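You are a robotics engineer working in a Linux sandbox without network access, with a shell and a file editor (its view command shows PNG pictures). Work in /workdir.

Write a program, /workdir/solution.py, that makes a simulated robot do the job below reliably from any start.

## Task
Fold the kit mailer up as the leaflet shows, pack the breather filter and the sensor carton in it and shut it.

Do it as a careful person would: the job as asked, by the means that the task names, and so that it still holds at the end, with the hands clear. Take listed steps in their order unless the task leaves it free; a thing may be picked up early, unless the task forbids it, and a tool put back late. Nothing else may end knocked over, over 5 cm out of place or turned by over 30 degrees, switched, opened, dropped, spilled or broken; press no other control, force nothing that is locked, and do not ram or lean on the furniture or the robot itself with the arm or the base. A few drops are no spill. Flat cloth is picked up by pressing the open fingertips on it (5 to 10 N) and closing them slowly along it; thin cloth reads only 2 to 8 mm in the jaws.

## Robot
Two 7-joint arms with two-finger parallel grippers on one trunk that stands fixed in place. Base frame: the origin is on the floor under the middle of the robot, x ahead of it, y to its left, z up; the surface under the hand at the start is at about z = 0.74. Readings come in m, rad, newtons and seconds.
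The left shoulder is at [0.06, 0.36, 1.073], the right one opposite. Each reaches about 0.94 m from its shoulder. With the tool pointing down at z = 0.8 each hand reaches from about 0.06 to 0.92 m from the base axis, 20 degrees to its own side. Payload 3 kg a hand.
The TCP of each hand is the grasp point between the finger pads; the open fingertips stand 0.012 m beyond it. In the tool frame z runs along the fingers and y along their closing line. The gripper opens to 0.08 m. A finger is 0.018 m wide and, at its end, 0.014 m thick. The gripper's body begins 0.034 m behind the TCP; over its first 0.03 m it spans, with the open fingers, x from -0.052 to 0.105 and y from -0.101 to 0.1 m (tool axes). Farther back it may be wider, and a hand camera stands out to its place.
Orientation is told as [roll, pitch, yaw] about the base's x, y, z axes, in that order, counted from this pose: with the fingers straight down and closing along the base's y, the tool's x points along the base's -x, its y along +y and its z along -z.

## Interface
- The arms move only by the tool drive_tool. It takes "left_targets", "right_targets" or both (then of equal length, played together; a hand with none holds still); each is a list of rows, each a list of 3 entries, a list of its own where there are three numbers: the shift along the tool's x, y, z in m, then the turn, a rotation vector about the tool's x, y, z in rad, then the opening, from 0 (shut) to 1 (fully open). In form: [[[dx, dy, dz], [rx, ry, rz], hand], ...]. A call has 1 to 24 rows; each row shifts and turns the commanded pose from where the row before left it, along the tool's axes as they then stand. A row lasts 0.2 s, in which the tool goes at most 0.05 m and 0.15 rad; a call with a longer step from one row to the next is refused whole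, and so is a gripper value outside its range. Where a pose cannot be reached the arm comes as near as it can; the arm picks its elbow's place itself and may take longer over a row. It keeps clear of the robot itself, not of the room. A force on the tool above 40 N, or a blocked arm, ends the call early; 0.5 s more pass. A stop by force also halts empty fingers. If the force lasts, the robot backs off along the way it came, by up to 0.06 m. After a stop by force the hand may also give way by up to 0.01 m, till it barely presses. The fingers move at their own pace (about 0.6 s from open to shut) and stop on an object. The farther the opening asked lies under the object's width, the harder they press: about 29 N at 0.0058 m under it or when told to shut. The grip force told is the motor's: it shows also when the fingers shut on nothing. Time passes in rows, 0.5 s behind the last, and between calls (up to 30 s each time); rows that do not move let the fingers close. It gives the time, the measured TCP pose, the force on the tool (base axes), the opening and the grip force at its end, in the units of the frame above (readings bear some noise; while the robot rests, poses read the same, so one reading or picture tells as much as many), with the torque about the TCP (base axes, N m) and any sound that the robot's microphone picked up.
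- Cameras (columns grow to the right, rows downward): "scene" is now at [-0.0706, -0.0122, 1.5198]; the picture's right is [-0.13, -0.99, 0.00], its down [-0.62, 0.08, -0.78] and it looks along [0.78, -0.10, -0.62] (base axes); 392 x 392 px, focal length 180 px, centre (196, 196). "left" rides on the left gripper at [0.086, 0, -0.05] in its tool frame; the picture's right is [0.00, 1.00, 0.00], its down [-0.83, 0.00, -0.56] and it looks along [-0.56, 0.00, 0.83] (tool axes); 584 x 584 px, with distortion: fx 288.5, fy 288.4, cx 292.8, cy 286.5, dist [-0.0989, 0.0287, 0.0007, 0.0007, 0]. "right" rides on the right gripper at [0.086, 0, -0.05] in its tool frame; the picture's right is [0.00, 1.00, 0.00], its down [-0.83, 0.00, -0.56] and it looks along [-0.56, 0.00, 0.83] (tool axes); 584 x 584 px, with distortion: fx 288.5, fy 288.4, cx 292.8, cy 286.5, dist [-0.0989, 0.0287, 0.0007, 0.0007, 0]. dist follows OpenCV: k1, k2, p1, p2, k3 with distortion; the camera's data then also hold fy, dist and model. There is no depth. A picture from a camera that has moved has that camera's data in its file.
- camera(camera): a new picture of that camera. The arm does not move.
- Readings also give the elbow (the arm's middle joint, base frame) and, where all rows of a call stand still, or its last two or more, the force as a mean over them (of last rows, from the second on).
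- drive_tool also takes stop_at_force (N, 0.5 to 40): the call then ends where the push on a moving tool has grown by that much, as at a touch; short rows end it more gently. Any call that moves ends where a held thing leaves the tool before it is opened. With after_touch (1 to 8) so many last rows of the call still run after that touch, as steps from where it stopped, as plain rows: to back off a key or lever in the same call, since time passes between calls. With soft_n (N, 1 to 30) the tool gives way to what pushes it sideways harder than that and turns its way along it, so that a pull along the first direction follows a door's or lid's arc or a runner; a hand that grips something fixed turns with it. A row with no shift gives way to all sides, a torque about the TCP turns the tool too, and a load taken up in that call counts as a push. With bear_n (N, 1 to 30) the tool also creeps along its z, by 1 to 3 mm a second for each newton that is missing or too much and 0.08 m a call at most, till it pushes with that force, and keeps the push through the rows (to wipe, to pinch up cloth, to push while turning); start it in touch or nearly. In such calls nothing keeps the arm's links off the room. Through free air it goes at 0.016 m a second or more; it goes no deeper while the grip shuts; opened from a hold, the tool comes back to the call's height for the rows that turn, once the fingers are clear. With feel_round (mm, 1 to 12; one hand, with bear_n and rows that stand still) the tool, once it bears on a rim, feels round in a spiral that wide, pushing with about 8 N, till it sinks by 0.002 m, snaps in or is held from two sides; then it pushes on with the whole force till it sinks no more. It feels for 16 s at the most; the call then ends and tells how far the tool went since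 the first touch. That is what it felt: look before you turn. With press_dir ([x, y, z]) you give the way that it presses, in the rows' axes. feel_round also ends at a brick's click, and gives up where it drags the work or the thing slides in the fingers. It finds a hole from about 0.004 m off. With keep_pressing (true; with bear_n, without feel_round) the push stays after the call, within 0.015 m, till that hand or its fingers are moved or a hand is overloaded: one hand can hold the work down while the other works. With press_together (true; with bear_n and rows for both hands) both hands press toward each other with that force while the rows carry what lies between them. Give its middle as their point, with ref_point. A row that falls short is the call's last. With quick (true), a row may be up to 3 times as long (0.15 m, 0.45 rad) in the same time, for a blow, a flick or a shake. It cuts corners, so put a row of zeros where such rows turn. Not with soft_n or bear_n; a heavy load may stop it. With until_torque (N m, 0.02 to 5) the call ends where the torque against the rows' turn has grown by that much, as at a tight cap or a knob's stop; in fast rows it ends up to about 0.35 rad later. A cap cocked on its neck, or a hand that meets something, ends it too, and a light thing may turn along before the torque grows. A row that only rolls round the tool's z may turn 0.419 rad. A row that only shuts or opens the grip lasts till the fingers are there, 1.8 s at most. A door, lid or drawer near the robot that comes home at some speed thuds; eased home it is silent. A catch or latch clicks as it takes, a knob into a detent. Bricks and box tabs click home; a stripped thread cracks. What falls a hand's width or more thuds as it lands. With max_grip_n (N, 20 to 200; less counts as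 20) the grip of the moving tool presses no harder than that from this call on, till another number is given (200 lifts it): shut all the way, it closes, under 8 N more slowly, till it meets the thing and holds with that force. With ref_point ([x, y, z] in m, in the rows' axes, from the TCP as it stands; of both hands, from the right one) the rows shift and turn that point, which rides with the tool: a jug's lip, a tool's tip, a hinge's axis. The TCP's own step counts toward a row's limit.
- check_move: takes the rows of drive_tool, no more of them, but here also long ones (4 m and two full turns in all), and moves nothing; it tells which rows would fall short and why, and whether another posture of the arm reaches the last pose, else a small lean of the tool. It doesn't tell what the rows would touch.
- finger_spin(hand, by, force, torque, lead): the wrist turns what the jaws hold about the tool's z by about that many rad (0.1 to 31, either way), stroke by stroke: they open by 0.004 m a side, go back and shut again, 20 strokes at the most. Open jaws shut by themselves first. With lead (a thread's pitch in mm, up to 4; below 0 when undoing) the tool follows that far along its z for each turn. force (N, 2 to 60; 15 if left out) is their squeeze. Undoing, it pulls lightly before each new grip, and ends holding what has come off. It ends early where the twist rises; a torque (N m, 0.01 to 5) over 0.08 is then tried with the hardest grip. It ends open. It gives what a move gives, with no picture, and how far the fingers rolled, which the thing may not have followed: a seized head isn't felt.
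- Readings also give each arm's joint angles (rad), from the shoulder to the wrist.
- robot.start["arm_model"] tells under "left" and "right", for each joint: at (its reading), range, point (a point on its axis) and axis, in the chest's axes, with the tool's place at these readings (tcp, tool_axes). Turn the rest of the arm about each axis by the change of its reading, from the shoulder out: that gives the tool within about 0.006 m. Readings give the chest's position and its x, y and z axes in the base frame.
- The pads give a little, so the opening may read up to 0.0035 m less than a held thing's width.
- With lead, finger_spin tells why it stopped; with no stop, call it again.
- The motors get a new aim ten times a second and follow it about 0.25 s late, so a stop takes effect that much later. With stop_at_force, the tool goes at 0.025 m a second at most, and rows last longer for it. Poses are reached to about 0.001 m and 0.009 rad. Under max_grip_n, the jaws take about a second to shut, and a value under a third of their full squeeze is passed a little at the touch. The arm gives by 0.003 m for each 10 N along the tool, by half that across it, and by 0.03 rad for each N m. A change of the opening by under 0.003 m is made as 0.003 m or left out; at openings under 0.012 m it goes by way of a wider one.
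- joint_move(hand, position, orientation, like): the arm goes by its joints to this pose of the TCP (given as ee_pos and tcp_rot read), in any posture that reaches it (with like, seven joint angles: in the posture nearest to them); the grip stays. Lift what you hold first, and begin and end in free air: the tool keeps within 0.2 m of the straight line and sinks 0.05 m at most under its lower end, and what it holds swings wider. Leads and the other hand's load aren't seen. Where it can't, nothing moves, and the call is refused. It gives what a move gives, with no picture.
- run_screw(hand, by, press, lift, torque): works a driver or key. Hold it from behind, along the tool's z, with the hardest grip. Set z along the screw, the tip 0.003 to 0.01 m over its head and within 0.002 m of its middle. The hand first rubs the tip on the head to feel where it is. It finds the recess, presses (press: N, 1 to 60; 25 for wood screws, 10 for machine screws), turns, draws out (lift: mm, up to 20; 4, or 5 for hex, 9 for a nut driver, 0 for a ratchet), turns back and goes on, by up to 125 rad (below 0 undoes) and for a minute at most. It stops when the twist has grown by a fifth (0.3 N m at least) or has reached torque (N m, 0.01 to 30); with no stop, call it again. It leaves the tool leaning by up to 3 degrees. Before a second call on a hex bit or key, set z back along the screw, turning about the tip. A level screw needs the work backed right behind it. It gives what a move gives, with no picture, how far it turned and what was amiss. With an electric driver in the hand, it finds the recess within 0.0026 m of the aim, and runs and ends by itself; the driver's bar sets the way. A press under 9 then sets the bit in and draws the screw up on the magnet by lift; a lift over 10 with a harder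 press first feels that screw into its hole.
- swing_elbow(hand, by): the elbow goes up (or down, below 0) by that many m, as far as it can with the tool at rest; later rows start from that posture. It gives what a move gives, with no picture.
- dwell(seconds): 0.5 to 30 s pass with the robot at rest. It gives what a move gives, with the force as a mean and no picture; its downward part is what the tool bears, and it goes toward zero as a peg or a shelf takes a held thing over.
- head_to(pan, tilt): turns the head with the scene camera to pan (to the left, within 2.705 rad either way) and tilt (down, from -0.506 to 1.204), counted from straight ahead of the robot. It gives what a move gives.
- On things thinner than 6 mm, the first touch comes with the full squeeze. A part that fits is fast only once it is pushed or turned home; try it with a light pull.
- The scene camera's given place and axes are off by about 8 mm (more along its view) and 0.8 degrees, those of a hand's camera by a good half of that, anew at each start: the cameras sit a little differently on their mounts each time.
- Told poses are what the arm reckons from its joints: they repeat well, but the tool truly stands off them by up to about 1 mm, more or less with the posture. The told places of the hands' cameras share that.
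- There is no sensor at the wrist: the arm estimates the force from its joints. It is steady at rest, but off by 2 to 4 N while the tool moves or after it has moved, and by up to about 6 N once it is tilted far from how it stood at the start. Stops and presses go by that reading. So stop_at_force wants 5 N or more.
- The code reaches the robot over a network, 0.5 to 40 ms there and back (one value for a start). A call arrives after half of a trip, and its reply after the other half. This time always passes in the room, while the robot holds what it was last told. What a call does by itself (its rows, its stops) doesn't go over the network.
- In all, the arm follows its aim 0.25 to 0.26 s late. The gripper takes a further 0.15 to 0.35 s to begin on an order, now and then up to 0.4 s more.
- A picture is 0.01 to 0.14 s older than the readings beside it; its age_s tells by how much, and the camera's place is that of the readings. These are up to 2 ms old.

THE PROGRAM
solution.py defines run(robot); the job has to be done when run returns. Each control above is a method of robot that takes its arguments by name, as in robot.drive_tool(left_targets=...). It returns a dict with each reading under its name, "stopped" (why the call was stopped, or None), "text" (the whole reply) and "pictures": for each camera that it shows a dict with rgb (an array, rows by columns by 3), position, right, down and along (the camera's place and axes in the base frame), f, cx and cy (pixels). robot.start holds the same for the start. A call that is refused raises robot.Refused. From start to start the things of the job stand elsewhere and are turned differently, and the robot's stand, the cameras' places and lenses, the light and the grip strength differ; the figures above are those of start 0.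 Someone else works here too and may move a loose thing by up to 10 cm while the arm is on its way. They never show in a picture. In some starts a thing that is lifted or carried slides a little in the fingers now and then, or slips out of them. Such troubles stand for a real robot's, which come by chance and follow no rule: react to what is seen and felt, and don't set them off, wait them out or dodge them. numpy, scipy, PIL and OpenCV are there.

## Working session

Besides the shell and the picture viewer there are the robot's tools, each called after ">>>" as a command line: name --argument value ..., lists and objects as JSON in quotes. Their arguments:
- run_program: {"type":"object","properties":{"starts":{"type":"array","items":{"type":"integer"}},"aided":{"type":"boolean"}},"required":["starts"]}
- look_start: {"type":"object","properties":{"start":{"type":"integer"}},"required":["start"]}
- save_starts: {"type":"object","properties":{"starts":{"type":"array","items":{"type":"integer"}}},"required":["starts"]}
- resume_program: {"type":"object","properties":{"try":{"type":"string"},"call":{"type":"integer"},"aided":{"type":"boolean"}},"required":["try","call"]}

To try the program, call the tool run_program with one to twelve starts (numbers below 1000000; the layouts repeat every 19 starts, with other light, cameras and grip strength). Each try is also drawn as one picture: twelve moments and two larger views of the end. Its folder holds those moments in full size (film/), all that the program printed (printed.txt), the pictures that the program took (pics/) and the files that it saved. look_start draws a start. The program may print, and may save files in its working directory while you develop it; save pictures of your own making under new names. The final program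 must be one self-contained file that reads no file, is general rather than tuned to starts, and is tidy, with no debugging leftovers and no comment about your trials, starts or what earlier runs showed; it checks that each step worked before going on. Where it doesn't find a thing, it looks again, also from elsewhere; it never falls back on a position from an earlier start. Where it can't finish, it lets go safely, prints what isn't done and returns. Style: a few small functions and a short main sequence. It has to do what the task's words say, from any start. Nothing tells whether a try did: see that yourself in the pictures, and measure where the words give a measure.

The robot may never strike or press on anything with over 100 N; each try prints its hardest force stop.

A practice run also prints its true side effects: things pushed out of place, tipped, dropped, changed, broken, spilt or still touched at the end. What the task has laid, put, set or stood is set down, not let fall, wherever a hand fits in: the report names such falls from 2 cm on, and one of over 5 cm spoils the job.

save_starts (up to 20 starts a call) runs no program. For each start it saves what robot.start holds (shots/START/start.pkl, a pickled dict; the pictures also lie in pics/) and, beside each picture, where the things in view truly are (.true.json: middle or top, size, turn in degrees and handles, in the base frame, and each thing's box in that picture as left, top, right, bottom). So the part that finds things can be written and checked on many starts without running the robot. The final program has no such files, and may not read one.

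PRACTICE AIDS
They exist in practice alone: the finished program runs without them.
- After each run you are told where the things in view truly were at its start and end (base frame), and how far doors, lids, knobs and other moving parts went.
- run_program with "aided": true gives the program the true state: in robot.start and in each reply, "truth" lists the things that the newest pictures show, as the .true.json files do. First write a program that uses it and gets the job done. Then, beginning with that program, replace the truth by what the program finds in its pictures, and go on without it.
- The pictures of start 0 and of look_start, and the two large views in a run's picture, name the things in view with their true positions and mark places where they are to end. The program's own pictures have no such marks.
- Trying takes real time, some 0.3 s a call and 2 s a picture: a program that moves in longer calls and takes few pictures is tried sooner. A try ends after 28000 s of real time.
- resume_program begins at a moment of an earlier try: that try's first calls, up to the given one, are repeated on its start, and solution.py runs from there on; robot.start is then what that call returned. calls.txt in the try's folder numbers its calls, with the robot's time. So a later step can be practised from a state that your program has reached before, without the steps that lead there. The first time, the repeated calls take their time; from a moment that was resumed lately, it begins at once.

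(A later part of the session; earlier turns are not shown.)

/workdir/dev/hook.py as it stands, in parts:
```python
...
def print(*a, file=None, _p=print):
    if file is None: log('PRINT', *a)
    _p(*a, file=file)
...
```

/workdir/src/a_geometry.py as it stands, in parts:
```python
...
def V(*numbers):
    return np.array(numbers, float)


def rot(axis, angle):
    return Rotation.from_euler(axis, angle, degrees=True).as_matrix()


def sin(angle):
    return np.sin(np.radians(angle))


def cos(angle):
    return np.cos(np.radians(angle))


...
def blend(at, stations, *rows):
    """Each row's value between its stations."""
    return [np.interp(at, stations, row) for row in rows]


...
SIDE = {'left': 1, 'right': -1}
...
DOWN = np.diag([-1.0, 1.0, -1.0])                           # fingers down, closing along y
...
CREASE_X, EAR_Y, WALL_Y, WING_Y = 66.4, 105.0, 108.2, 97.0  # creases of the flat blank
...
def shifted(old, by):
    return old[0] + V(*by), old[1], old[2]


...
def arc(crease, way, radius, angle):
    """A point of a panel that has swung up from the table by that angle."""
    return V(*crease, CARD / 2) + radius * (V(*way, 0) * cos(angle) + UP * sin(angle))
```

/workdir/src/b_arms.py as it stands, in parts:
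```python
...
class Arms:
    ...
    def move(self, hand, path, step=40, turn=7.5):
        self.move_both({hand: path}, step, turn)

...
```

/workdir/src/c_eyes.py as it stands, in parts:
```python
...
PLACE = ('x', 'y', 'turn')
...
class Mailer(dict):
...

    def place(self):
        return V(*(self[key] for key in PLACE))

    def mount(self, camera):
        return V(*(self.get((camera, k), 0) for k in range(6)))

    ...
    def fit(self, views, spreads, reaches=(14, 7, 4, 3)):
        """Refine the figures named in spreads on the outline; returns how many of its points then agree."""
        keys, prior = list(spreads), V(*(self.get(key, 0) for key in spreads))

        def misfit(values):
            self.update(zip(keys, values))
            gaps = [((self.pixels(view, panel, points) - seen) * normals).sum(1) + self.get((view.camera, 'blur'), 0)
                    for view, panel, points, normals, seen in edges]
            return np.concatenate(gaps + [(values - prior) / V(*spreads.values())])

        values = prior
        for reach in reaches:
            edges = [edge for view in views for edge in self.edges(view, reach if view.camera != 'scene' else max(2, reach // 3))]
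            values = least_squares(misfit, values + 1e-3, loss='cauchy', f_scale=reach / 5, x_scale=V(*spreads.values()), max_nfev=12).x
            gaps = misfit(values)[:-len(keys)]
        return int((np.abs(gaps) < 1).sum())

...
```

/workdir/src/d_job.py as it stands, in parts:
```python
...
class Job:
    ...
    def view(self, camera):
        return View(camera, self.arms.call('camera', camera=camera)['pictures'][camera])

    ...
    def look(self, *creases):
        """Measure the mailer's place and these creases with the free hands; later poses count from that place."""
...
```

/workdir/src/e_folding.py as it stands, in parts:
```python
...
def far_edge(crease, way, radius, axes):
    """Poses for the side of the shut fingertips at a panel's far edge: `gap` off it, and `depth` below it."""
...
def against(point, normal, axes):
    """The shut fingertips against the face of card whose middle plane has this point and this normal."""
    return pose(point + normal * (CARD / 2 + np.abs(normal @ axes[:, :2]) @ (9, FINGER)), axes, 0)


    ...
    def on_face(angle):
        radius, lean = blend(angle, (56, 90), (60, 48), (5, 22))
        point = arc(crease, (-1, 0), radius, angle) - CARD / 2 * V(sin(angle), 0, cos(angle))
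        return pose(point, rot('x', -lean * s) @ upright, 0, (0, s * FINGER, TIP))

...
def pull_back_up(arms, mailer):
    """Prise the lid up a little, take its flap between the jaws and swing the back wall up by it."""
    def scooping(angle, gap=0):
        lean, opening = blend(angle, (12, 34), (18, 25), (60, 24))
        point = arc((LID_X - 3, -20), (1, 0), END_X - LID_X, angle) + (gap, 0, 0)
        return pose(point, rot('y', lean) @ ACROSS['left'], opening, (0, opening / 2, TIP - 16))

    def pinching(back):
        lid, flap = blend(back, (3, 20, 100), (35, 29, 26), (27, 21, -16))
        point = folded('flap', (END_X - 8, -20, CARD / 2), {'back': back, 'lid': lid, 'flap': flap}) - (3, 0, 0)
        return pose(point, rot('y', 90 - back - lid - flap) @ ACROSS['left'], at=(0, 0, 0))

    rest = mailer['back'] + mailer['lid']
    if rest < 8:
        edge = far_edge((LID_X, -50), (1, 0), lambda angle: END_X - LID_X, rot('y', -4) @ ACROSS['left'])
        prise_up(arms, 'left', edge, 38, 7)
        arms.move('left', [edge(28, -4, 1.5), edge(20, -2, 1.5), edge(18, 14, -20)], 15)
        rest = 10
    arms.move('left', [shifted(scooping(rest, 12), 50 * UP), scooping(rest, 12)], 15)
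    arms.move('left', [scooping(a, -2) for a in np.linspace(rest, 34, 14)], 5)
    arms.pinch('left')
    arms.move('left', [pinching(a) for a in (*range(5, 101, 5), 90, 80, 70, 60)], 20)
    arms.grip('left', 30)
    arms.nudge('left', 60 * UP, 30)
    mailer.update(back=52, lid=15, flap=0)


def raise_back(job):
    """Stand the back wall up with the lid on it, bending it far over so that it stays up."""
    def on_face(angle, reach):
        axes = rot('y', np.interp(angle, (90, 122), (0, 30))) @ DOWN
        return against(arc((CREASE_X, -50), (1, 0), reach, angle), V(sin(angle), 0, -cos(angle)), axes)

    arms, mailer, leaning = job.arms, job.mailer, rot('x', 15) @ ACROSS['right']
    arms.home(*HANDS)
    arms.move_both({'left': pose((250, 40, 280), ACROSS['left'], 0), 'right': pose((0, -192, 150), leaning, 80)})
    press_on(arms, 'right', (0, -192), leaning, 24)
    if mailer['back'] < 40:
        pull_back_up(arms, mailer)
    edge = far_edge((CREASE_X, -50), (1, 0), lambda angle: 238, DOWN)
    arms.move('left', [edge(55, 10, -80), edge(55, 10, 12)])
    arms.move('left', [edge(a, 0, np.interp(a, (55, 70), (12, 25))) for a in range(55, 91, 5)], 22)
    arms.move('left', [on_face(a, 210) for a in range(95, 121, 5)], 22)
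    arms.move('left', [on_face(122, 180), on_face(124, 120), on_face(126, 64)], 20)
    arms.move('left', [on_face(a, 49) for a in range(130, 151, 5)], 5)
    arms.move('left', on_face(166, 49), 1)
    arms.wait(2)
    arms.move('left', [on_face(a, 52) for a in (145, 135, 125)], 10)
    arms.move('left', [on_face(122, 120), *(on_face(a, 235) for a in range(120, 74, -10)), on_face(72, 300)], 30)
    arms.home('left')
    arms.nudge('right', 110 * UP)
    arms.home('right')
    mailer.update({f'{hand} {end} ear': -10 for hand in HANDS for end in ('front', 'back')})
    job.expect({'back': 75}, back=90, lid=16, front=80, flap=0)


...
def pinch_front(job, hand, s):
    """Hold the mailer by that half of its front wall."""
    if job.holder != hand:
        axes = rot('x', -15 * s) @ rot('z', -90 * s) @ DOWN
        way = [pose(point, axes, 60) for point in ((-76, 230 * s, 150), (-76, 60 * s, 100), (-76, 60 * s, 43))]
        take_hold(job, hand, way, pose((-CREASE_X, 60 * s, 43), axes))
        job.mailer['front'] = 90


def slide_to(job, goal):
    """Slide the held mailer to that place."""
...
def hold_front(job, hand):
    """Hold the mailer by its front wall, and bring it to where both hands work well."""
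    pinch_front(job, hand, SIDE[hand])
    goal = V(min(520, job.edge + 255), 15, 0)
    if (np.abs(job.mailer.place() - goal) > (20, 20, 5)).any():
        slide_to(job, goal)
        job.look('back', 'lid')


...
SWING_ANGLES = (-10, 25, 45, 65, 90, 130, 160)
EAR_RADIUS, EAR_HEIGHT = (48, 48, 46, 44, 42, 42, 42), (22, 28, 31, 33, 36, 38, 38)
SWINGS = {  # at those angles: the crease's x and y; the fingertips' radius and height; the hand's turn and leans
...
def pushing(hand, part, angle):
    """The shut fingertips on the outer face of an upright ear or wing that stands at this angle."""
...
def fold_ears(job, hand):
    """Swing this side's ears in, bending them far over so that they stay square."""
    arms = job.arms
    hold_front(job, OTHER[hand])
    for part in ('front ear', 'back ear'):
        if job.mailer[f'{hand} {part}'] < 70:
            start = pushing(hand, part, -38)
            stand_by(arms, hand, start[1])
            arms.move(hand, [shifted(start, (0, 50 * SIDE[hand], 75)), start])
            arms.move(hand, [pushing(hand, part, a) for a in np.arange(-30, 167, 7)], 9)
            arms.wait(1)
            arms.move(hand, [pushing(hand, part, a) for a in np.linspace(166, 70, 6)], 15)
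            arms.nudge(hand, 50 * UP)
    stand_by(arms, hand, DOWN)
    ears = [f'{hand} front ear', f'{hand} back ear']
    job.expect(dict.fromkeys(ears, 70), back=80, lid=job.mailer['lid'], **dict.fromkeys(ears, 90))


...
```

>>> resume_program --try "072_start0" --call 82 --aided true

```text
start 0: the program crashed; ended at 166 s after 10 calls; force stops 0; side effects: sk box right inner is still touched; picture: runs/080_start0/film.png
truly, at the start (base frame, m): kit mailer middle [0.53, 0.05, 0.741], turned -93.0 degrees; breather filter middle [0.686, 0.25, 0.76], turned 163.0 degrees; kit mailer inside top [0.534, 0.05, 0.743], turned -93.0 degrees; sensor carton middle [0.662, -0.178, 0.754], turned 0.0 degrees; kit mailer right back ear middle [0.62, -0.089, 0.741], turned to 0.0 degrees (shut 90.0, open 0.0); kit mailer right inner wall middle [0.519, -0.159, 0.741], turned to 0.0 degrees (shut 90.0, open 0.0); kit mailer right wall top middle [0.521, -0.124, 0.741], turned to 0.0 degrees (shut 90.0, open 0.0); kit mailer right lid wing middle [0.72, -0.08, 0.741], turned to 0.0 degrees (shut 90.0, open 0.0); kit mailer right outer wall middle [0.523, -0.09, 0.741], turned to 0.0 degrees (shut 90.0, open 0.0); kit mailer left front ear middle [0.44, 0.19, 0.741], turned to -0.0 degrees (shut 90.0, open 0.0); kit mailer left outer wall middle [0.537, 0.19, 0.741], turned to 0.0 degrees (shut 90.0, open 0.0); kit mailer left wall top middle [0.538, 0.225, 0.741], turned to 0.0 degrees (shut 90.0, open 0.0); kit mailer left inner wall middle [0.54, 0.259, 0.741], turned to 0.0 degrees (shut 90.0, open 0.0); kit mailer back wall middle [0.628, 0.045, 0.741], turned to -0.0 degrees (shut 90.0, open 0.0); kit mailer right front ear middle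 [0.426, -0.08, 0.741], turned to -0.0 degrees (shut 90.0, open 0.0); kit mailer lid middle [0.724, 0.041, 0.741], turned to -0.0 degrees (shut 90.0, open 0.0)
truly, at the end (base frame, m): kit mailer middle [0.431, 0.081, 0.742], turned -90.0 degrees; breather filter middle [0.587, 0.43, 0.76], turned 163.0 degrees; kit mailer inside top [0.435, 0.081, 0.743], turned -90.0 degrees; sensor carton middle [0.588, -0.43, 0.754], turned 0.0 degrees; kit mailer right inner wall middle [0.431, -0.129, 0.741], turned to 0.1 degrees (shut 90.0, open 0.0); kit mailer right wall top middle [0.431, -0.094, 0.741], turned to -0.1 degrees (shut 90.0, open 0.0); kit mailer right outer wall middle [0.431, -0.059, 0.742], turned to -0.0 degrees (shut 90.0, open 0.0); kit mailer right front ear middle [0.355, -0.054, 0.771], turned to -8.7 degrees (shut 90.0, open 0.0); kit mailer right back ear middle [0.527, -0.054, 0.742], turned to 0.0 degrees (shut 90.0, open 0.0); kit mailer right lid wing middle [0.627, -0.04, 0.742], turned to 0.0 degrees (shut 90.0, open 0.0); kit mailer front wall middle [0.359, 0.08, 0.772], turned to 80.5 degrees (shut 90.0, open 0.0); kit mailer back wall middle [0.529, 0.081, 0.742], turned to -0.0 degrees (shut 90.0, open 0.0); kit mailer lid middle [0.625, 0.081, 0.742], turned to 0.1 degrees (shut 90.0, open 0.0); kit mailer tuck flap middle [0.718, 0.081, 0.742], turned to 0.0 degrees (shut 90.0, open 0.0); kit mailer left lid wing middle [0.627, 0.201, 0.742], turned to 0.0 degrees (shut 90.0, open 0.0); kit mailer left outer wall middle [0.431, 0.221, 0.742], turned to 0.0 degrees (shut 90.0, open 0.0)
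truly, parts that move: kit mailer right back ear turns from 90 (shut) to 0 (open) degrees: 0 at the start, 0 to 0 on the way, 0 at the end; kit mailer right inner wall turns from 90 (shut) to 0 (open) degrees: 0 at the start, 0 to 0.1 on the way, 0.1 at the end; kit mailer right wall top turns from 90 (shut) to 0 (open) degrees: 0 at the start, -0.1 to 0 on the way, -0.1 at the end; kit mailer right lid wing turns from 90 (shut) to 0 (open) degrees: 0 at the start, 0 to 0 on the way, 0 at the end; kit mailer right outer wall turns from 90 (shut) to 0 (open) degrees: 0 at the start, 0 to 0 on the way, -0 at the end; kit mailer left front ear turns from 90 (shut) to 0 (open) degrees: -0 at the start, -8.7 to -0 on the way, -8.7 at the end; kit mailer left outer wall turns from 90 (shut) to 0 (open) degrees: 0 at the start, 0 to 0 on the way, 0 at the end; kit mailer left wall top turns from 90 (shut) to 0 (open) degrees: 0 at the start, 0 to 0 on the way, 0 at the end
Traceback (most recent call last):
  File "solution.py", line 1206, in run
    if not perform(job, *STEPS[number]): log('GAVE UP'); return
           ~~~~~~~^^^^^^^^^^^^^^^^^^^^^
  File "solution.py", line 1070, in perform
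    step(job, *arguments)
    ~~~~^^^^^^^^^^^^^^^^^
  File "solution.py", line 720, in raise_back
    if mailer['back'] < 40:
       ~~~~~~^^^^^^^^
KeyError: 'back'
```

```bash
cd /workdir && ./lg 1 220 | grep -v " items \|home:\|views_from\|press_on"
```

```text
runs/080_start0
== 5 raise the back wall call 82 t=152
  86 raise_back:718 l[249.  40. 280.] F[-0. -1.  0.] r[   0. -192.  149.] F[-1. -1.  1.]
Traceback (most recent call last):
  File "solution.py", line 1206, in run
    if not perform(job, *STEPS[number]): log('GAVE UP'); return
           ~~~~~~~^^^^^^^^^^^^^^^^^^^^^
  File "solution.py", line 1070, in perform
    step(job, *arguments)
    ~~~~^^^^^^^^^^^^^^^^^
  File "solution.py", line 720, in raise_back
    if mailer['back'] < 40:
```

```bash
cd /workdir && python3 - <<'EOF'
p='src/c_eyes.py'; s=open(p).read()
s=s.replace('''    def place(self):
        return V(*(self[key] for key in PLACE))
''','''    def __missing__(self, key):
        return 0

    def place(self):
        return V(*(self[key] for key in PLACE))
''')
s=s.replace("self.get((camera, k), 0)","self[camera, k]").replace("self.get(key, 0)","self[key]").replace("self.get((view.camera, 'blur'), 0)","self[view.camera, 'blur']")
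open(p,'w').write(s)
EOF
./mk2 from=072_start0:5 last=8 v=back chunk=raise_back,pull_back_up
```

```text
resume at call 82
```

>>> resume_program --try "072_start0" --call 82 --aided true

```text
start 0: the program ran to its end; ended at 256 s after 68 calls; force stops 0; side effects: none; picture: runs/081_start0/film.png
truly, at the start (base frame, m): kit mailer middle [0.53, 0.05, 0.741], turned -93.0 degrees; breather filter middle [0.686, 0.25, 0.76], turned 163.0 degrees; kit mailer inside top [0.534, 0.05, 0.743], turned -93.0 degrees; sensor carton middle [0.662, -0.178, 0.754], turned 0.0 degrees; kit mailer right back ear middle [0.62, -0.089, 0.741], turned to 0.0 degrees (shut 90.0, open 0.0); kit mailer right inner wall middle [0.519, -0.159, 0.741], turned to 0.0 degrees (shut 90.0, open 0.0); kit mailer right wall top middle [0.521, -0.124, 0.741], turned to 0.0 degrees (shut 90.0, open 0.0); kit mailer right lid wing middle [0.72, -0.08, 0.741], turned to 0.0 degrees (shut 90.0, open 0.0); kit mailer right outer wall middle [0.523, -0.09, 0.741], turned to 0.0 degrees (shut 90.0, open 0.0); kit mailer left front ear middle [0.44, 0.19, 0.741], turned to -0.0 degrees (shut 90.0, open 0.0); kit mailer left outer wall middle [0.537, 0.19, 0.741], turned to 0.0 degrees (shut 90.0, open 0.0); kit mailer left wall top middle [0.538, 0.225, 0.741], turned to 0.0 degrees (shut 90.0, open 0.0); kit mailer left inner wall middle [0.54, 0.259, 0.741], turned to 0.0 degrees (shut 90.0, open 0.0); kit mailer back wall middle [0.628, 0.045, 0.741], turned to -0.0 degrees (shut 90.0, open 0.0); kit mailer right front ear middle [0.426, -0.08, 0.741], turned to -0.0 degrees (shut 90.0, open 0.0); kit mailer lid middle [0.724, 0.041, 0.741], turned to -0.0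 degrees (shut 90.0, open 0.0)
truly, at the end (base frame, m): kit mailer middle [0.428, 0.079, 0.741], turned -90.0 degrees; breather filter middle [0.587, 0.43, 0.76], turned 163.0 degrees; kit mailer inside top [0.432, 0.079, 0.743], turned -90.0 degrees; sensor carton middle [0.588, -0.43, 0.754], turned 0.0 degrees; kit mailer left lid wing middle [0.486, 0.2, 0.833], turned to -11.7 degrees (shut 90.0, open 0.0); kit mailer right lid wing middle [0.487, -0.04, 0.833], turned to -11.7 degrees (shut 90.0, open 0.0); kit mailer tuck flap middle [0.417, 0.079, 0.89], turned to -17.5 degrees (shut 90.0, open 0.0); kit mailer lid middle [0.485, 0.08, 0.828], turned to 94.1 degrees (shut 90.0, open 0.0); kit mailer left back ear middle [0.514, 0.215, 0.764], turned to 0.1 degrees (shut 90.0, open 0.0); kit mailer right back ear middle [0.515, -0.055, 0.765], turned to 1.0 degrees (shut 90.0, open 0.0); kit mailer right front ear middle [0.347, -0.056, 0.767], turned to -5.9 degrees (shut 90.0, open 0.0); kit mailer left front ear middle [0.343, 0.213, 0.767], turned to -8.7 degrees (shut 90.0, open 0.0); kit mailer left wall top middle [0.427, 0.254, 0.742], turned to -0.0 degrees (shut 90.0, open 0.0); kit mailer left inner wall middle [0.427, 0.289, 0.742], turned to -0.0 degrees (shut 90.0, open 0.0); kit mailer right wall top middle [0.43, -0.095, 0.742], turned to -0.2 degrees (shut 90.0, open 0.0); kit mailer right inner wall middle [0.43, -0.13, 0.741], turned to 0.2 degrees (shut 90.0, open 0.0)
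truly, parts that move: kit mailer right back ear turns from 90 (shut) to 0 (open) degrees: 0 at the start, 0 to 1 on the way, 1 at the end; kit mailer right inner wall turns from 90 (shut) to 0 (open) degrees: 0 at the start, 0 to 3.6 on the way, 0.2 at the end; kit mailer right wall top turns from 90 (shut) to 0 (open) degrees: 0 at the start, -0.3 to 2.4 on the way, -0.2 at the end; kit mailer right lid wing turns from 90 (shut) to 0 (open) degrees: 0 at the start, -29.8 to 0 on the way, -11.7 at the end; kit mailer right outer wall turns from 90 (shut) to 0 (open) degrees: 0 at the start, -6.6 to 0.5 on the way, 0 at the end; kit mailer left front ear turns from 90 (shut) to 0 (open) degrees: -0 at the start, -8.7 to -0 on the way, -8.7 at the end; kit mailer left outer wall turns from 90 (shut) to 0 (open) degrees: 0 at the start, 0 to 0.3 on the way, 0.3 at the end; kit mailer left wall top turns from 90 (shut) to 0 (open) degrees: 0 at the start, 0 to 0 on the way, -0 at the end
raise the back wall: the back crease stands at 50 degrees
```

```bash
cd /workdir && ./lg 1 220 | grep -v " items \|home:\|views_from\|press_on"
```

```text
runs/081_start0
== 5 raise the back wall call 82 t=152
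  86 raise_back:721 l[249.  39. 279.] F[-0. -0. -0.] r[   1. -193.  149.] F[-1. -1.  0.]
  93 prise_up:641 l[335. -51.   5.] F[ 0. -2. -1.]
  94 prise_up:643 l[336. -50.   1.] F[-1. -1.  2.]
  95 prise_up:645 @[427.3  79.8   0.9] l[325. -47.   3.] F[11.  2. -0.]
  96 prise_up:646 l[325. -47.   7.] F[ 9.  2. -1.]
  97 prise_up:647 lid=36 flap=8 l[285. -48. 116.] F[7. 3. 4.]
  98 pull_back_up:702 lid=11 flap=1 l[333. -50.  78.] F[ 0.  0. -1.] NEAR l.body/flap -11
  99 pull_back_up:704 l[287. -21.  28.] F[ 1. -2. -0.]
  100 pull_back_up:705 l[272. -21.  34.] F[ 1. -2. -2.]
  101 pull_back_up:705 lid=14 l[272. -21.  44.] F[-0. -3. -2.]
  102 pull_back_up:705 back=3 l[272. -21.  56.] F[ 0. -2. -0.]
  103 pull_back_up:705 lid=18 l[270. -21.  67.] F[ 0. -0. -1.]
  104 pull_back_up:705 back=5 l[268. -21.  77.] F[ 1. -0. -2.]
  105 pull_back_up:705 lid=22 l[265. -21.  87.] F[ 1. -0. -3.]
  106 pull_back_up:705 back=8 l[260. -20.  96.] F[ 1. -1. -2.]
  107 pull_back_up:706 back=5 flap=35 l[258. -22.  95.] F[-4. -2. -1.]
  108 pull_back_up:707 ro=-3 back=12 lid=31 flap=24 l[234. -21. 133.] F[-0. -3. -2.]
  109 pull_back_up:707 ri=3 ro=-6 back=18 flap=20 l[220. -21. 155.] F[ 0. -3. -3.]
  110 pull_back_up:707 back=27 flap=16 l[194. -21. 179.] F[ 0. -2. -3.]
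  111 pull_back_up:707 back=38 flap=11 l[166. -21. 198.] F[ 2. -4. -4.]
  112 pull_back_up:707 back=49 flap=7 l[134. -21. 212.] F[ 3. -1. -3.]
  113 pull_back_up:707 back=60 lid=27 flap=3 l[101. -21. 222.] F[ 3. -2. -3.]
  114 pull_back_up:707 back=72 lid=24 flap=-0 l[ 66. -21. 226.] F[ 3. -2. -2.]
  115 pull_back_up:707 back=83 flap=-5 l[ 31. -21. 223.] F[ 3. -2. -1.]
  116 pull_back_up:707 ro=-4 back=94 lid=21 flap=-9 l[ -3. -21. 215.] F[ 4. -1. -1.]
  117 pull_back_up:707 back=104 flap=-13 l[-36. -21. 202.] F[ 5. -2. -2.]
  118 pull_back_up:707 back=86 lid=19 flap=-4 l[ 30. -21. 223.] F[ 0. -1. -3.]
  119 pull_back_up:707 back=66 flap=4 l[100. -21. 221.] F[ 0. -1. -2.]
  120 pull_back_up:708 ri=1 ro=-1 l[100. -20. 222.] F[ 0. -1.  0.]
  121 pull_back_up:709 back=43 lid=13 l[100. -20. 282.] F[ 1.  0. -1.]
  122 raise_back:726 back=23 lid=32 flap=15 l[223. -51. 187.] F[7. 0. 8.]
  123 raise_back:727 back=17 lid=46 flap=21 l[196. -51. 193.] F[ 5. -2.  6.]
  124 raise_back:727 lid=63 flap=17 l[157. -51. 201.] F[ 2. -4.  6.]
  125 raise_back:727 back=23 lid=67 flap=14 l[117. -51. 212.] F[ 1. -3.  4.]
  126 raise_back:727 back=32 lid=70 l[ 75. -52. 215.] F[ 1. -2.  3.]
  127 raise_back:728 back=42 flap=10 l[ 40. -51. 212.] F[ 1. -3.  4.]
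  128 raise_back:728 back=53 l[  2. -50. 203.] F[ 0. -3.  0.]
  129 raise_back:728 back=67 lid=66 l[-34. -51. 187.] F[-0. -0.  0.]
  130 raise_back:729 back=50 lid=129 front=75 flap=-2 l[ 34. -51.  57.] F[-1. -1.  3.] NEAR l.body/rw -3 NEAR l.cam/flap -10 NEAR l.body/lid -5
  131 raise_back:730 rw=-6 lid=140 lw=-6 front=64 l[ 35. -51.  46.] F[-6.  2. 18.]
  132 raise_back:730 rw=-11 back=54 lw=-11 front=58 flap=-22 l[ 31. -51.  42.] F[ 0.  3. 26.]
  133 raise_back:730 rw=-14 lid=143 lw=-14 flap=-25 l[ 25. -53.  38.] F[-9. -2. 29.]
  134 raise_back:731 rw=-24 lid=146 lw=-24 front=61 flap=-38 l[ 18. -54.  30.] F[-14.  -1.  35.]
  136 raise_back:733 rw=-19 back=39 rfe=-6 lid=140 lw=-19 flap=-18 l[ 42. -50.  48.] F[-0. -2.  2.]
  137 raise_back:734 rw=-12 back=49 lid=94 lw=-12 l[-45. -50. 208.] F[ 0. -1. -0.]
  138 raise_back:734 l[ 36. -50. 236.] F[ 1. -0.  0.]
  139 raise_back:734 l[118. -51. 232.] F[ 1. -1. -1.]
  140 raise_back:734 l[169. -51. 284.] F[-0. -1.  0.]
  143 raise_back:736 r[   0. -194.  107.] F[ 0. -0.  0.]
  149 LOOK [428.3  79.5   0.3] err [0.3 0.5 0.3] back=50(49) lid=86(94) front=63(63) flap=0(-18) n=444 2s
PRINT raise the back wall: the back crease stands at 50 degrees
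  149 WITHDRAW
```

```bash
cd /workdir && python3 - <<'EOF'
p='src/e_folding.py'; s=open(p).read()
old=s[s.index("    edge = far_edge((CREASE_X, -50), (1, 0), lambda angle: 238, DOWN)"):s.index("    arms.move('left', [on_face(a, 49) for a")]
new='''    arms.move('left', [on_face(70, 320), on_face(50, 290), on_face(40, 245), on_face(40, 215)])
    arms.move('left', [on_face(a, 215) for a in range(45, 121, 5)], 22)
    arms.move('left', [on_face(120, 180), on_face(121, 150), on_face(122, 120), on_face(124, 90), on_face(126, 64)], 20)
'''
s=s.replace(old,new)
s=s.replace('''        axes = rot('y', np.interp(angle, (90, 122), (0, 30))) @ DOWN
        return against(arc((CREASE_X, -50), (1, 0), reach, angle), V(sin(angle), 0, -cos(angle)), axes)''','''        return against(arc((CREASE_X, -20), (1, 0), reach, angle), V(sin(angle), 0, -cos(angle)), rot('y', 30) @ DOWN)''')
s=s.replace("lid, flap = blend(back, (3, 20, 100), (35, 29, 26), (27, 21, -16))","lid, flap = blend(back, (5, 20, 110), (25, 25, 22), (35, 25, -22))")
s=s.replace("(*range(5, 101, 5), 90, 80, 70, 60)","(*range(10, 111, 5), *range(100, 59, -10))")
s=s.replace("    mailer.update(back=52, lid=15, flap=0)\n","")
open(p,'w').write(s)
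EOF
./mk2 from=072_start0:5 last=8 v=back chunk=raise_back
```

```text
resume at call 82
```

>>> resume_program --try "072_start0" --call 82 --aided true

```text
start 0: the program ran to its end; ended at 206 s after 27 calls; force stops 0; side effects: sk box right inner is still touched; picture: runs/082_start0/film.png
truly, at the start (base frame, m): kit mailer middle [0.53, 0.05, 0.741], turned -93.0 degrees; breather filter middle [0.686, 0.25, 0.76], turned 163.0 degrees; kit mailer inside top [0.534, 0.05, 0.743], turned -93.0 degrees; sensor carton middle [0.662, -0.178, 0.754], turned 0.0 degrees; kit mailer right back ear middle [0.62, -0.089, 0.741], turned to 0.0 degrees (shut 90.0, open 0.0); kit mailer right inner wall middle [0.519, -0.159, 0.741], turned to 0.0 degrees (shut 90.0, open 0.0); kit mailer right wall top middle [0.521, -0.124, 0.741], turned to 0.0 degrees (shut 90.0, open 0.0); kit mailer right lid wing middle [0.72, -0.08, 0.741], turned to 0.0 degrees (shut 90.0, open 0.0); kit mailer right outer wall middle [0.523, -0.09, 0.741], turned to 0.0 degrees (shut 90.0, open 0.0); kit mailer left front ear middle [0.44, 0.19, 0.741], turned to -0.0 degrees (shut 90.0, open 0.0); kit mailer left outer wall middle [0.537, 0.19, 0.741], turned to 0.0 degrees (shut 90.0, open 0.0); kit mailer left wall top middle [0.538, 0.225, 0.741], turned to 0.0 degrees (shut 90.0, open 0.0); kit mailer left inner wall middle [0.54, 0.259, 0.741], turned to 0.0 degrees (shut 90.0, open 0.0); kit mailer back wall middle [0.628, 0.045, 0.741], turned to -0.0 degrees (shut 90.0, open 0.0); kit mailer right front ear middle [0.426, -0.08, 0.741], turned to -0.0 degrees (shut 90.0, open 0.0); kit mailer lid middle [0.724, 0.041, 0.741], turned to -0.0 degrees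 (shut 90.0, open 0.0)
truly, at the end (base frame, m): kit mailer middle [0.429, 0.081, 0.742], turned -89.0 degrees; breather filter middle [0.587, 0.43, 0.76], turned 163.0 degrees; kit mailer inside top [0.433, 0.081, 0.743], turned -89.0 degrees; sensor carton middle [0.588, -0.43, 0.754], turned 0.0 degrees; kit mailer right inner wall middle [0.431, -0.129, 0.741], turned to 0.3 degrees (shut 90.0, open 0.0); kit mailer right wall top middle [0.431, -0.094, 0.741], turned to 0.2 degrees (shut 90.0, open 0.0); kit mailer tuck flap middle [0.615, 0.083, 0.926], turned to 2.3 degrees (shut 90.0, open 0.0); kit mailer right outer wall middle [0.43, -0.059, 0.742], turned to -0.6 degrees (shut 90.0, open 0.0); kit mailer right front ear middle [0.354, -0.055, 0.771], turned to -8.7 degrees (shut 90.0, open 0.0); kit mailer lid middle [0.57, 0.082, 0.844], turned to 13.3 degrees (shut 90.0, open 0.0); kit mailer right back ear middle [0.517, -0.053, 0.765], turned to 1.3 degrees (shut 90.0, open 0.0); kit mailer right lid wing middle [0.572, -0.038, 0.846], turned to 0.0 degrees (shut 90.0, open 0.0); kit mailer left lid wing middle [0.57, 0.203, 0.845], turned to 0.0 degrees (shut 90.0, open 0.0); kit mailer back wall middle [0.517, 0.081, 0.765], turned to 47.0 degrees (shut 90.0, open 0.0); kit mailer front wall middle [0.357, 0.08, 0.773], turned to 80.4 degrees (shut 90.0, open 0.0); kit mailer left back ear middle [0.515, 0.216, 0.764], turned to 0.0 degrees (shut 90.0, open 0.0)
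truly, parts that move: kit mailer right back ear turns from 90 (shut) to 0 (open) degrees: 0 at the start, 0 to 1.3 on the way, 1.3 at the end; kit mailer right inner wall turns from 90 (shut) to 0 (open) degrees: 0 at the start, 0 to 2.5 on the way, 0.3 at the end; kit mailer right wall top turns from 90 (shut) to 0 (open) degrees: 0 at the start, -0.3 to 1.7 on the way, 0.2 at the end; kit mailer right lid wing turns from 90 (shut) to 0 (open) degrees: 0 at the start, 0 to 0 on the way, 0 at the end; kit mailer right outer wall turns from 90 (shut) to 0 (open) degrees: 0 at the start, -5.1 to 0.5 on the way, -0.6 at the end; kit mailer left front ear turns from 90 (shut) to 0 (open) degrees: -0 at the start, -8.7 to -0 on the way, -8.7 at the end; kit mailer left outer wall turns from 90 (shut) to 0 (open) degrees: 0 at the start, 0 to 0 on the way, 0 at the end; kit mailer left wall top turns from 90 (shut) to 0 (open) degrees: 0 at the start, 0 to 0 on the way, 0 at the end
raise the back wall: a hand did not get to its place
```

```bash
cd /workdir && ./lg 1 220 | grep -v " items \|home:\|views_from\|press_on"
```

```text
runs/082_start0
== 5 raise the back wall call 82 t=152
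  86 raise_back:719 l[249.  40. 280.] F[-0. -1.  0.] r[   0. -192.  149.] F[-1. -1.  1.]
  93 prise_up:641 l[336. -50.   4.] F[0. 0. 0.]
  94 prise_up:643 l[335. -50.   1.] F[-1.  1.  2.]
  95 prise_up:645 @[427.6  80.    0.8] l[326. -47.   3.] F[11.  3. -1.]
  96 prise_up:646 l[326. -47.   6.] F[10.  4. -1.]
  97 prise_up:647 lid=36 flap=8 l[285. -48. 117.] F[8. 2. 4.]
  98 pull_back_up:702 lid=11 flap=1 l[332. -51.  78.] F[ 0. -0. -1.] NEAR l.body/flap -12
  99 pull_back_up:704 l[287. -21.  27.] F[ 1. -2. -0.]
  101 pull_back_up:705 back=8 lid=24 l[260. -21.  96.] F[ 0.  0. -1.]
  102 pull_back_up:706 flap=34 l[258. -22.  96.] F[-4. -1. -1.]
  104 pull_back_up:707 ro=-3 back=66 lid=16 flap=5 l[109. -20. 220.] F[-1. -0. -2.]
  105 pull_back_up:708 back=63 l[110. -21. 221.] F[-0. -1. -1.]
  106 pull_back_up:709 back=47 lid=13 flap=2 l[110. -20. 281.] F[ 1. -0. -0.]
  107 ! raise_back:723 left hand out of reach, approached as far as the arm can: row 16 (row 16: the arm is stretched; short by 0.022 m and 0.0 rad)
  107 raise_back:723 l[245. -21. 233.] F[ 1. -1. -1.]
  108 raise_back:723 l[221. -20. 148.] F[ 0. -2. -0.]
PRINT raise the back wall: a hand did not get to its place
  108 WITHDRAW
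```

```bash
cd /workdir && python3 - <<'EOF'
p='src/e_folding.py'; s=open(p).read()
s=s.replace('''        return against(arc((CREASE_X, -20), (1, 0), reach, angle), V(sin(angle), 0, -cos(angle)), rot('y', 30) @ DOWN)''','''        axes = rot('y', np.interp(angle, (45, 100), (12, 30))) @ DOWN
        return against(arc((CREASE_X, -20), (1, 0), reach, angle), V(sin(angle), 0, -cos(angle)), axes)''')
s=s.replace("[on_face(70, 320), on_face(50, 290), on_face(40, 245), on_face(40, 215)]","[on_face(65, 300), on_face(47, 275), on_face(43, 222)]")
s=s.replace("[on_face(a, 215) for a in range(45, 121, 5)]","[on_face(a, 215) for a in range(50, 121, 5)]")
open(p,'w').write(s)
EOF
./mk2 from=072_start0:5 last=8 v=back chunk=raise_back
```

```text
resume at call 82
```

>>> resume_program --try "072_start0" --call 82 --aided true

```text
start 0: the program ran to its end; ended at 365 s after 110 calls; force stops 0; side effects: sk box front is still touched; picture: runs/083_start0/film.png
truly, at the start (base frame, m): kit mailer middle [0.53, 0.05, 0.741], turned -93.0 degrees; breather filter middle [0.686, 0.25, 0.76], turned 163.0 degrees; kit mailer inside top [0.534, 0.05, 0.743], turned -93.0 degrees; sensor carton middle [0.662, -0.178, 0.754], turned 0.0 degrees; kit mailer right back ear middle [0.62, -0.089, 0.741], turned to 0.0 degrees (shut 90.0, open 0.0); kit mailer right inner wall middle [0.519, -0.159, 0.741], turned to 0.0 degrees (shut 90.0, open 0.0); kit mailer right wall top middle [0.521, -0.124, 0.741], turned to 0.0 degrees (shut 90.0, open 0.0); kit mailer right lid wing middle [0.72, -0.08, 0.741], turned to 0.0 degrees (shut 90.0, open 0.0); kit mailer right outer wall middle [0.523, -0.09, 0.741], turned to 0.0 degrees (shut 90.0, open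 0.0); kit mailer left front ear middle [0.44, 0.19, 0.741], turned to -0.0 degrees (shut 90.0, open 0.0); kit mailer left outer wall middle [0.537, 0.19, 0.741], turned to 0.0 degrees (shut 90.0, open 0.0); kit mailer left wall top middle [0.538, 0.225, 0.741], turned to 0.0 degrees (shut 90.0, open 0.0); kit mailer left inner wall middle [0.54, 0.259, 0.741], turned to 0.0 degrees (shut 90.0, open 0.0); kit mailer back wall middle [0.628, 0.045, 0.741], turned to -0.0 degrees (shut 90.0, open 0.0); kit mailer right front ear middle [0.426, -0.08, 0.741], turned to -0.0 degrees (shut 90.0, open 0.0); kit mailer lid middle [0.724, 0.041, 0.741], turned to -0.0 degrees (shut 90.0, open 0.0)
truly, at the end (base frame, m): kit mailer middle [0.526, 0.015, 0.742], turned -90.0 degrees; breather filter middle [0.587, 0.43, 0.76], turned 163.0 degrees; kit mailer inside top [0.53, 0.015, 0.743], turned -90.0 degrees; sensor carton middle [0.588, -0.43, 0.754], turned 0.0 degrees; kit mailer left front ear middle [0.488, 0.121, 0.772], turned to 88.2 degrees (shut 90.0, open 0.0); kit mailer front wall middle [0.459, 0.015, 0.773], turned to 89.5 degrees (shut 90.0, open 0.0); kit mailer left outer wall middle [0.525, 0.155, 0.742], turned to 0.1 degrees (shut 90.0, open 0.0); kit mailer left wall top middle [0.524, 0.19, 0.742], turned to -0.0 degrees (shut 90.0, open 0.0); kit mailer left back ear middle [0.592, 0.121, 0.784], turned to 90.2 degrees (shut 90.0, open 0.0); kit mailer right front ear middle [0.489, -0.088, 0.772], turned to 93.3 degrees (shut 90.0, open 0.0); kit mailer left inner wall middle [0.524, 0.225, 0.742], turned to 0.0 degrees (shut 90.0, open 0.0); kit mailer back wall middle [0.615, 0.016, 0.764], turned to 44.2 degrees (shut 90.0, open 0.0); kit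 mailer right outer wall middle [0.526, -0.125, 0.742], turned to 0.0 degrees (shut 90.0, open 0.0); kit mailer lid middle [0.674, 0.016, 0.839], turned to 11.2 degrees (shut 90.0, open 0.0); kit mailer left lid wing middle [0.674, 0.137, 0.84], turned to -0.4 degrees (shut 90.0, open 0.0); kit mailer right wall top middle [0.527, -0.16, 0.742], turned to -0.2 degrees (shut 90.0, open 0.0)
truly, parts that move: kit mailer right back ear turns from 90 (shut) to 0 (open) degrees: 0 at the start, -39.1 to 1.3 on the way, -3.9 at the end; kit mailer right inner wall turns from 90 (shut) to 0 (open) degrees: 0 at the start, 0 to 2.8 on the way, 0.2 at the end; kit mailer right wall top turns from 90 (shut) to 0 (open) degrees: 0 at the start, -0.3 to 1.8 on the way, -0.2 at the end; kit mailer right lid wing turns from 90 (shut) to 0 (open) degrees: 0 at the start, 0 to 0.2 on the way, 0.2 at the end; kit mailer right outer wall turns from 90 (shut) to 0 (open) degrees: 0 at the start, -5.5 to 0.5 on the way, 0 at the end; kit mailer left front ear turns from 90 (shut) to 0 (open) degrees: -0 at the start, -8.7 to 162.1 on the way, 88.2 at the end; kit mailer left outer wall turns from 90 (shut) to 0 (open) degrees: 0 at the start, 0 to 0.2 on the way, 0.1 at the end; kit mailer left wall top turns from 90 (shut) to 0 (open) degrees: 0 at the start, 0 to 0 on the way, -0 at the end
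fold the right ears: the right back ear crease stands at -2 degrees
```

```bash
cd /workdir && ./lg 1 220 | grep -v " items \|home:\|views_from\|press_on\|prise_up"
```

```text
runs/083_start0
== 5 raise the back wall call 82 t=152
  86 raise_back:720 l[249.  40. 280.] F[-0. -1.  0.] r[   0. -192.  149.] F[-1. -1.  1.]
  98 pull_back_up:702 lid=11 flap=1 l[333. -50.  78.] F[ 0.  0. -1.] NEAR l.body/flap -11
  99 pull_back_up:704 l[287. -20.  28.] F[ 1. -2. -0.]
  101 pull_back_up:705 back=8 lid=24 l[260. -21.  96.] F[ 1. -0. -1.]
  102 pull_back_up:706 back=6 flap=34 l[257. -22.  96.] F[-3. -2. -1.]
  104 pull_back_up:707 ro=-3 back=66 lid=16 flap=5 l[109. -21. 220.] F[-0. -2. -1.]
  105 pull_back_up:708 ro=-1 l[110. -21. 221.] F[ 1. -2. -1.]
  106 pull_back_up:709 back=47 lid=13 flap=2 l[110. -20. 281.] F[ 1.  1. -1.]
  107 raise_back:724 l[234. -21. 147.] F[-0. -1. -1.]
  108 raise_back:725 l[197. -21. 172.] F[-0. -1. -2.]
  109 raise_back:725 back=55 l[166. -21. 192.] F[-0. -1. -1.]
  110 raise_back:725 back=64 l[132. -21. 206.] F[ 0. -1.  0.]
  111 raise_back:725 back=73 lid=16 l[ 95. -20. 215.] F[ 1. -1. -1.]
  112 raise_back:725 back=82 l[ 55. -21. 217.] F[-0. -2. -1.]
  113 raise_back:725 back=90 lid=20 l[ 18. -21. 211.] F[-0. -1. -1.]
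  114 raise_back:725 back=99 l[-19. -21. 199.] F[ 0. -1. -1.]
  115 raise_back:725 back=103 lid=22 l[-36. -20. 191.] F[ 2. -1.  0.]
  116 raise_back:726 l[ -6. -20. 132.] F[-0.  0.  1.]
  117 raise_back:726 back=114 l[ 20. -21.  80.] F[-1. -2.  3.]
  118 raise_back:726 back=122 lid=18 l[ 33. -21.  57.] F[-1. -1.  4.]
  119 raise_back:727 back=133 lid=15 l[ 35. -21.  39.] F[ 2. -1.  1.]
  120 raise_back:727 rbe=-4 back=139 lbe=-4 l[ 31. -21.  35.] F[ 6. -0.  7.]
  121 raise_back:727 rbe=-9 back=142 lbe=-10 l[ 29. -21.  33.] F[ 7.  0. 10.]
  122 raise_back:728 rbe=-28 back=149 lid=11 lbe=-28 l[ 24. -21.  27.] F[ 5.  3. 23.]
  124 raise_back:730 rbe=-16 back=123 lbe=-16 l[ 42. -21.  48.] F[ 1. -1. -0.]
  125 raise_back:731 back=109 lid=14 l[-46. -20. 208.] F[ 1. -1.  0.]
  126 raise_back:731 back=90 l[ 34. -20. 234.] F[-1. -1.  0.]
  127 raise_back:731 l[118. -20. 231.] F[-1. -2.  0.]
  128 raise_back:731 l[169. -20. 284.] F[-0. -1. -1.]
  131 raise_back:733 r[   1. -194.  107.] F[-1. -0.  1.]
  137 LOOK [429.3  79.6   0.4] err [ 0.3 -0.4  0.4] back=91(90) lid=13(14) front=78(79) flap=-0(1) n=377 2s
== 6 fold the left ears call 137 t=246
  138 take_hold:744 r[-76. -60.  43.] F[0. 1. 1.] NEAR r.body/flap -3
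  139 take_hold:745 @[431.8  79.6   1.1] r[-67. -59.  44.] F[-0.  1.  1.]
  140 take_hold:746 back=86 front=90 @[428.6  78.    0.2] r[-67. -60.  44.] F[-0.  1.  1.]
  143 slide_to:783 @[519.6  13.4   0.3] r[  24. -125.   45.] F[-1.  1.  1.]
  147 LOOK [521.1  13.7   0.3] err [ 1.7  0.3 -0.1] back=89(86) lid=12(14) n=231 1s
  151 fold_ears:856 lfe=162 l[-41.  67.  38.] F[ 1. -0. -1.]
  153 fold_ears:858 lfe=89 l[-30. 135.  34.] F[ 1. -0. -0.]
  158 fold_ears:856 back=71 lbe=163 l[53. 68. 39.] F[-1.  0.  0.]
  160 fold_ears:858 lbe=91 l[ 34. 137.  33.] F[-0.  1.  1.]
  165 LOOK [521.7  13.    0.1] err [ 1.1 -0.4  0.4] back=74(73) lid=14(13) lfe=138(88) lbe=97(91) n=310 1s
== 7 fold the right ears call 165 t=307
  168 take_hold:746 @[521.8  12.8  -0.6] l[-66.  60.  43.] F[-3.  1.  2.]
  177 fold_ears:856 rfe=171 @[525.8  14.6   1.1] r[-44. -68.  39.] F[ 0. -0.  1.]
  179 fold_ears:858 rfe=94 r[ -32. -136.   34.] F[0. 1. 1.]
  182 fold_ears:855 rbe=-4 back=46 @[529.   25.8   6.9] r[ 119. -139.   30.] F[ 13. -12.  15.]
  184 fold_ears:856 lid=11 @[525.8  15.8   0.5] r[ 51. -68.  38.] F[-2. -1.  1.]
  191 LOOK [526.2  14.6   0.2] err [ 0.6 -0.8 -0.1] back=44(44) lid=13(11) rfe=89(93) rbe=-2(-4) n=292 1s
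PRINT fold the right ears: the right back ear crease stands at -2 degrees
  191 WITHDRAW
```

```bash
cd /workdir && ls runs/083_start0/film; sed -n '160,192p' runs/083_start0/calls.txt | tr '\n' ';'; cat dev/mont.py
```

```text
00_152s.png
01_160s.png
02_181s.png
03_202s.png
04_226s.png
05_246s.png
06_259s.png
07_277s.png
08_307s.png
09_343s.png
10_364s.png
11_365s.png
160 300.7 s drive_tool;161 302.0 s drive_tool;162 303.5 s drive_tool;163 306.6 s drive_tool;164 306.6 s camera;165 306.6 s camera;166 311.3 s drive_tool;167 312.6 s drive_tool;168 313.7 s drive_tool;169 315.2 s drive_tool;170 316.6 s drive_tool;171 318.3 s drive_tool;172 319.6 s drive_tool;173 321.7 s drive_tool;174 324.6 s drive_tool;175 327.3 s drive_tool;176 332.6 s drive_tool;177 334.1 s drive_tool;178 335.6 s dwell;179 337.9 s drive_tool;180 340.0 s drive_tool;181 343.1 s drive_tool;182 345.2 s drive_tool;183 350.5 s drive_tool;184 354.2 s drive_tool;185 355.7 s dwell;186 358.2 s drive_tool;187 359.5 s drive_tool;188 361.0 s drive_tool;189 364.2 s drive_tool;190 364.2 s camera;191 364.2 s camera;192 365.3 s camera;import sys,glob
from PIL import Image, ImageDraw
# usage: mont.py out cols size files...
out,cols,size=sys.argv[1],int(sys.argv[2]),int(sys.argv[3])
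fs=sys.argv[4:]
rows=(len(fs)+cols-1)//cols
W=Image.new('RGB',(size*cols,size*rows))
for i,f in enumerate(fs):
    m=Image.open(f).convert('RGB')
    if f.endswith('left.png') or f.endswith('right.png'): m=m.rotate(180)
    m=m.resize((size,size),Image.LANCZOS)
    ImageDraw.Draw(m).text((3,3),f.split('/')[-1],fill=(255,255,0))
    W.paste(m,(i%cols*size,i//cols*size))
W.save(out)
```

```bash
cd /workdir && python3 - <<'EOF'
from PIL import Image
fs=['06_259s','07_277s','08_307s','09_343s','10_364s']
W=Image.new('RGB',(1500,1000))
for i,f in enumerate(fs):
    m=Image.open(f'runs/083_start0/film/{f}.png').convert('RGB'); w,h=m.size
    W.paste(m.crop((int(w*.25),int(h*.22),int(w*.75),int(h*.72))).resize((500,500),Image.LANCZOS),(i%3*500,i//3*500))
W.save('/tmp/m.png'); print(w,h)
EOF
```

```text
640 400
```

View /tmp/m.png

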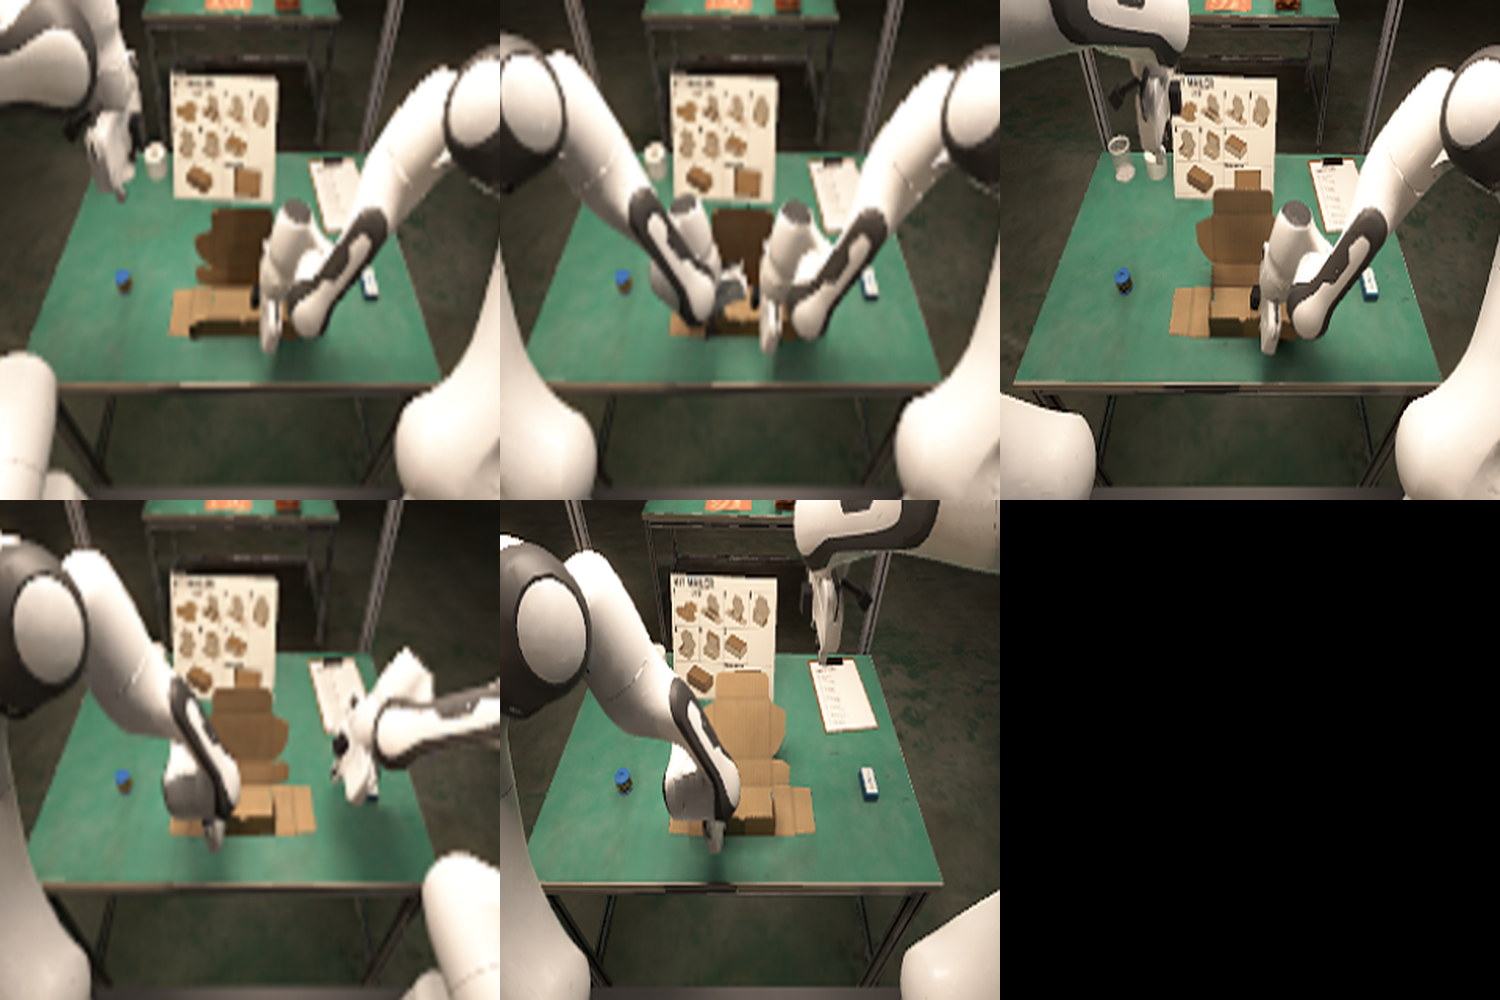

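```bash
cd /workdir && python3 - <<'EOF'
p='src/e_folding.py'; s=open(p).read()
s=s.replace('''    pinch_front(job, hand, SIDE[hand])
    goal = V(min(520, job.edge + 255), 15, 0)
    if (np.abs(job.mailer.place() - goal) > (20, 20, 5)).any():
        slide_to(job, goal)
        job.look('back', 'lid')
''','''    if job.holder != hand:
        pinch_front(job, hand, SIDE[hand])
        goal = V(min(520, job.edge + 255), 15, 0)
        if (np.abs(job.mailer.place() - goal) > (20, 20, 5)).any():
            slide_to(job, goal)
        job.look('back', 'lid')
''')
s=s.replace("EAR_RADIUS, EAR_HEIGHT = (48, 48, 46, 44, 42, 42, 42), (22, 28, 31, 33, 36, 38, 38)","EAR_RADIUS, EAR_HEIGHT = (48, 48, 46, 44, 44, 44, 44), (22, 26, 26, 26, 26, 26, 26)")
s=s.replace('''            start = pushing(hand, part, -38)
''','''            start = shifted(pushing(hand, part, -30), (25 if part == 'back ear' else -8, 0, 0))
''')
open(p,'w').write(s)
EOF
./mk2 from=083_start0:6 last=8 v=ears chunk=fold_ears
```

```text
resume at call 137
```

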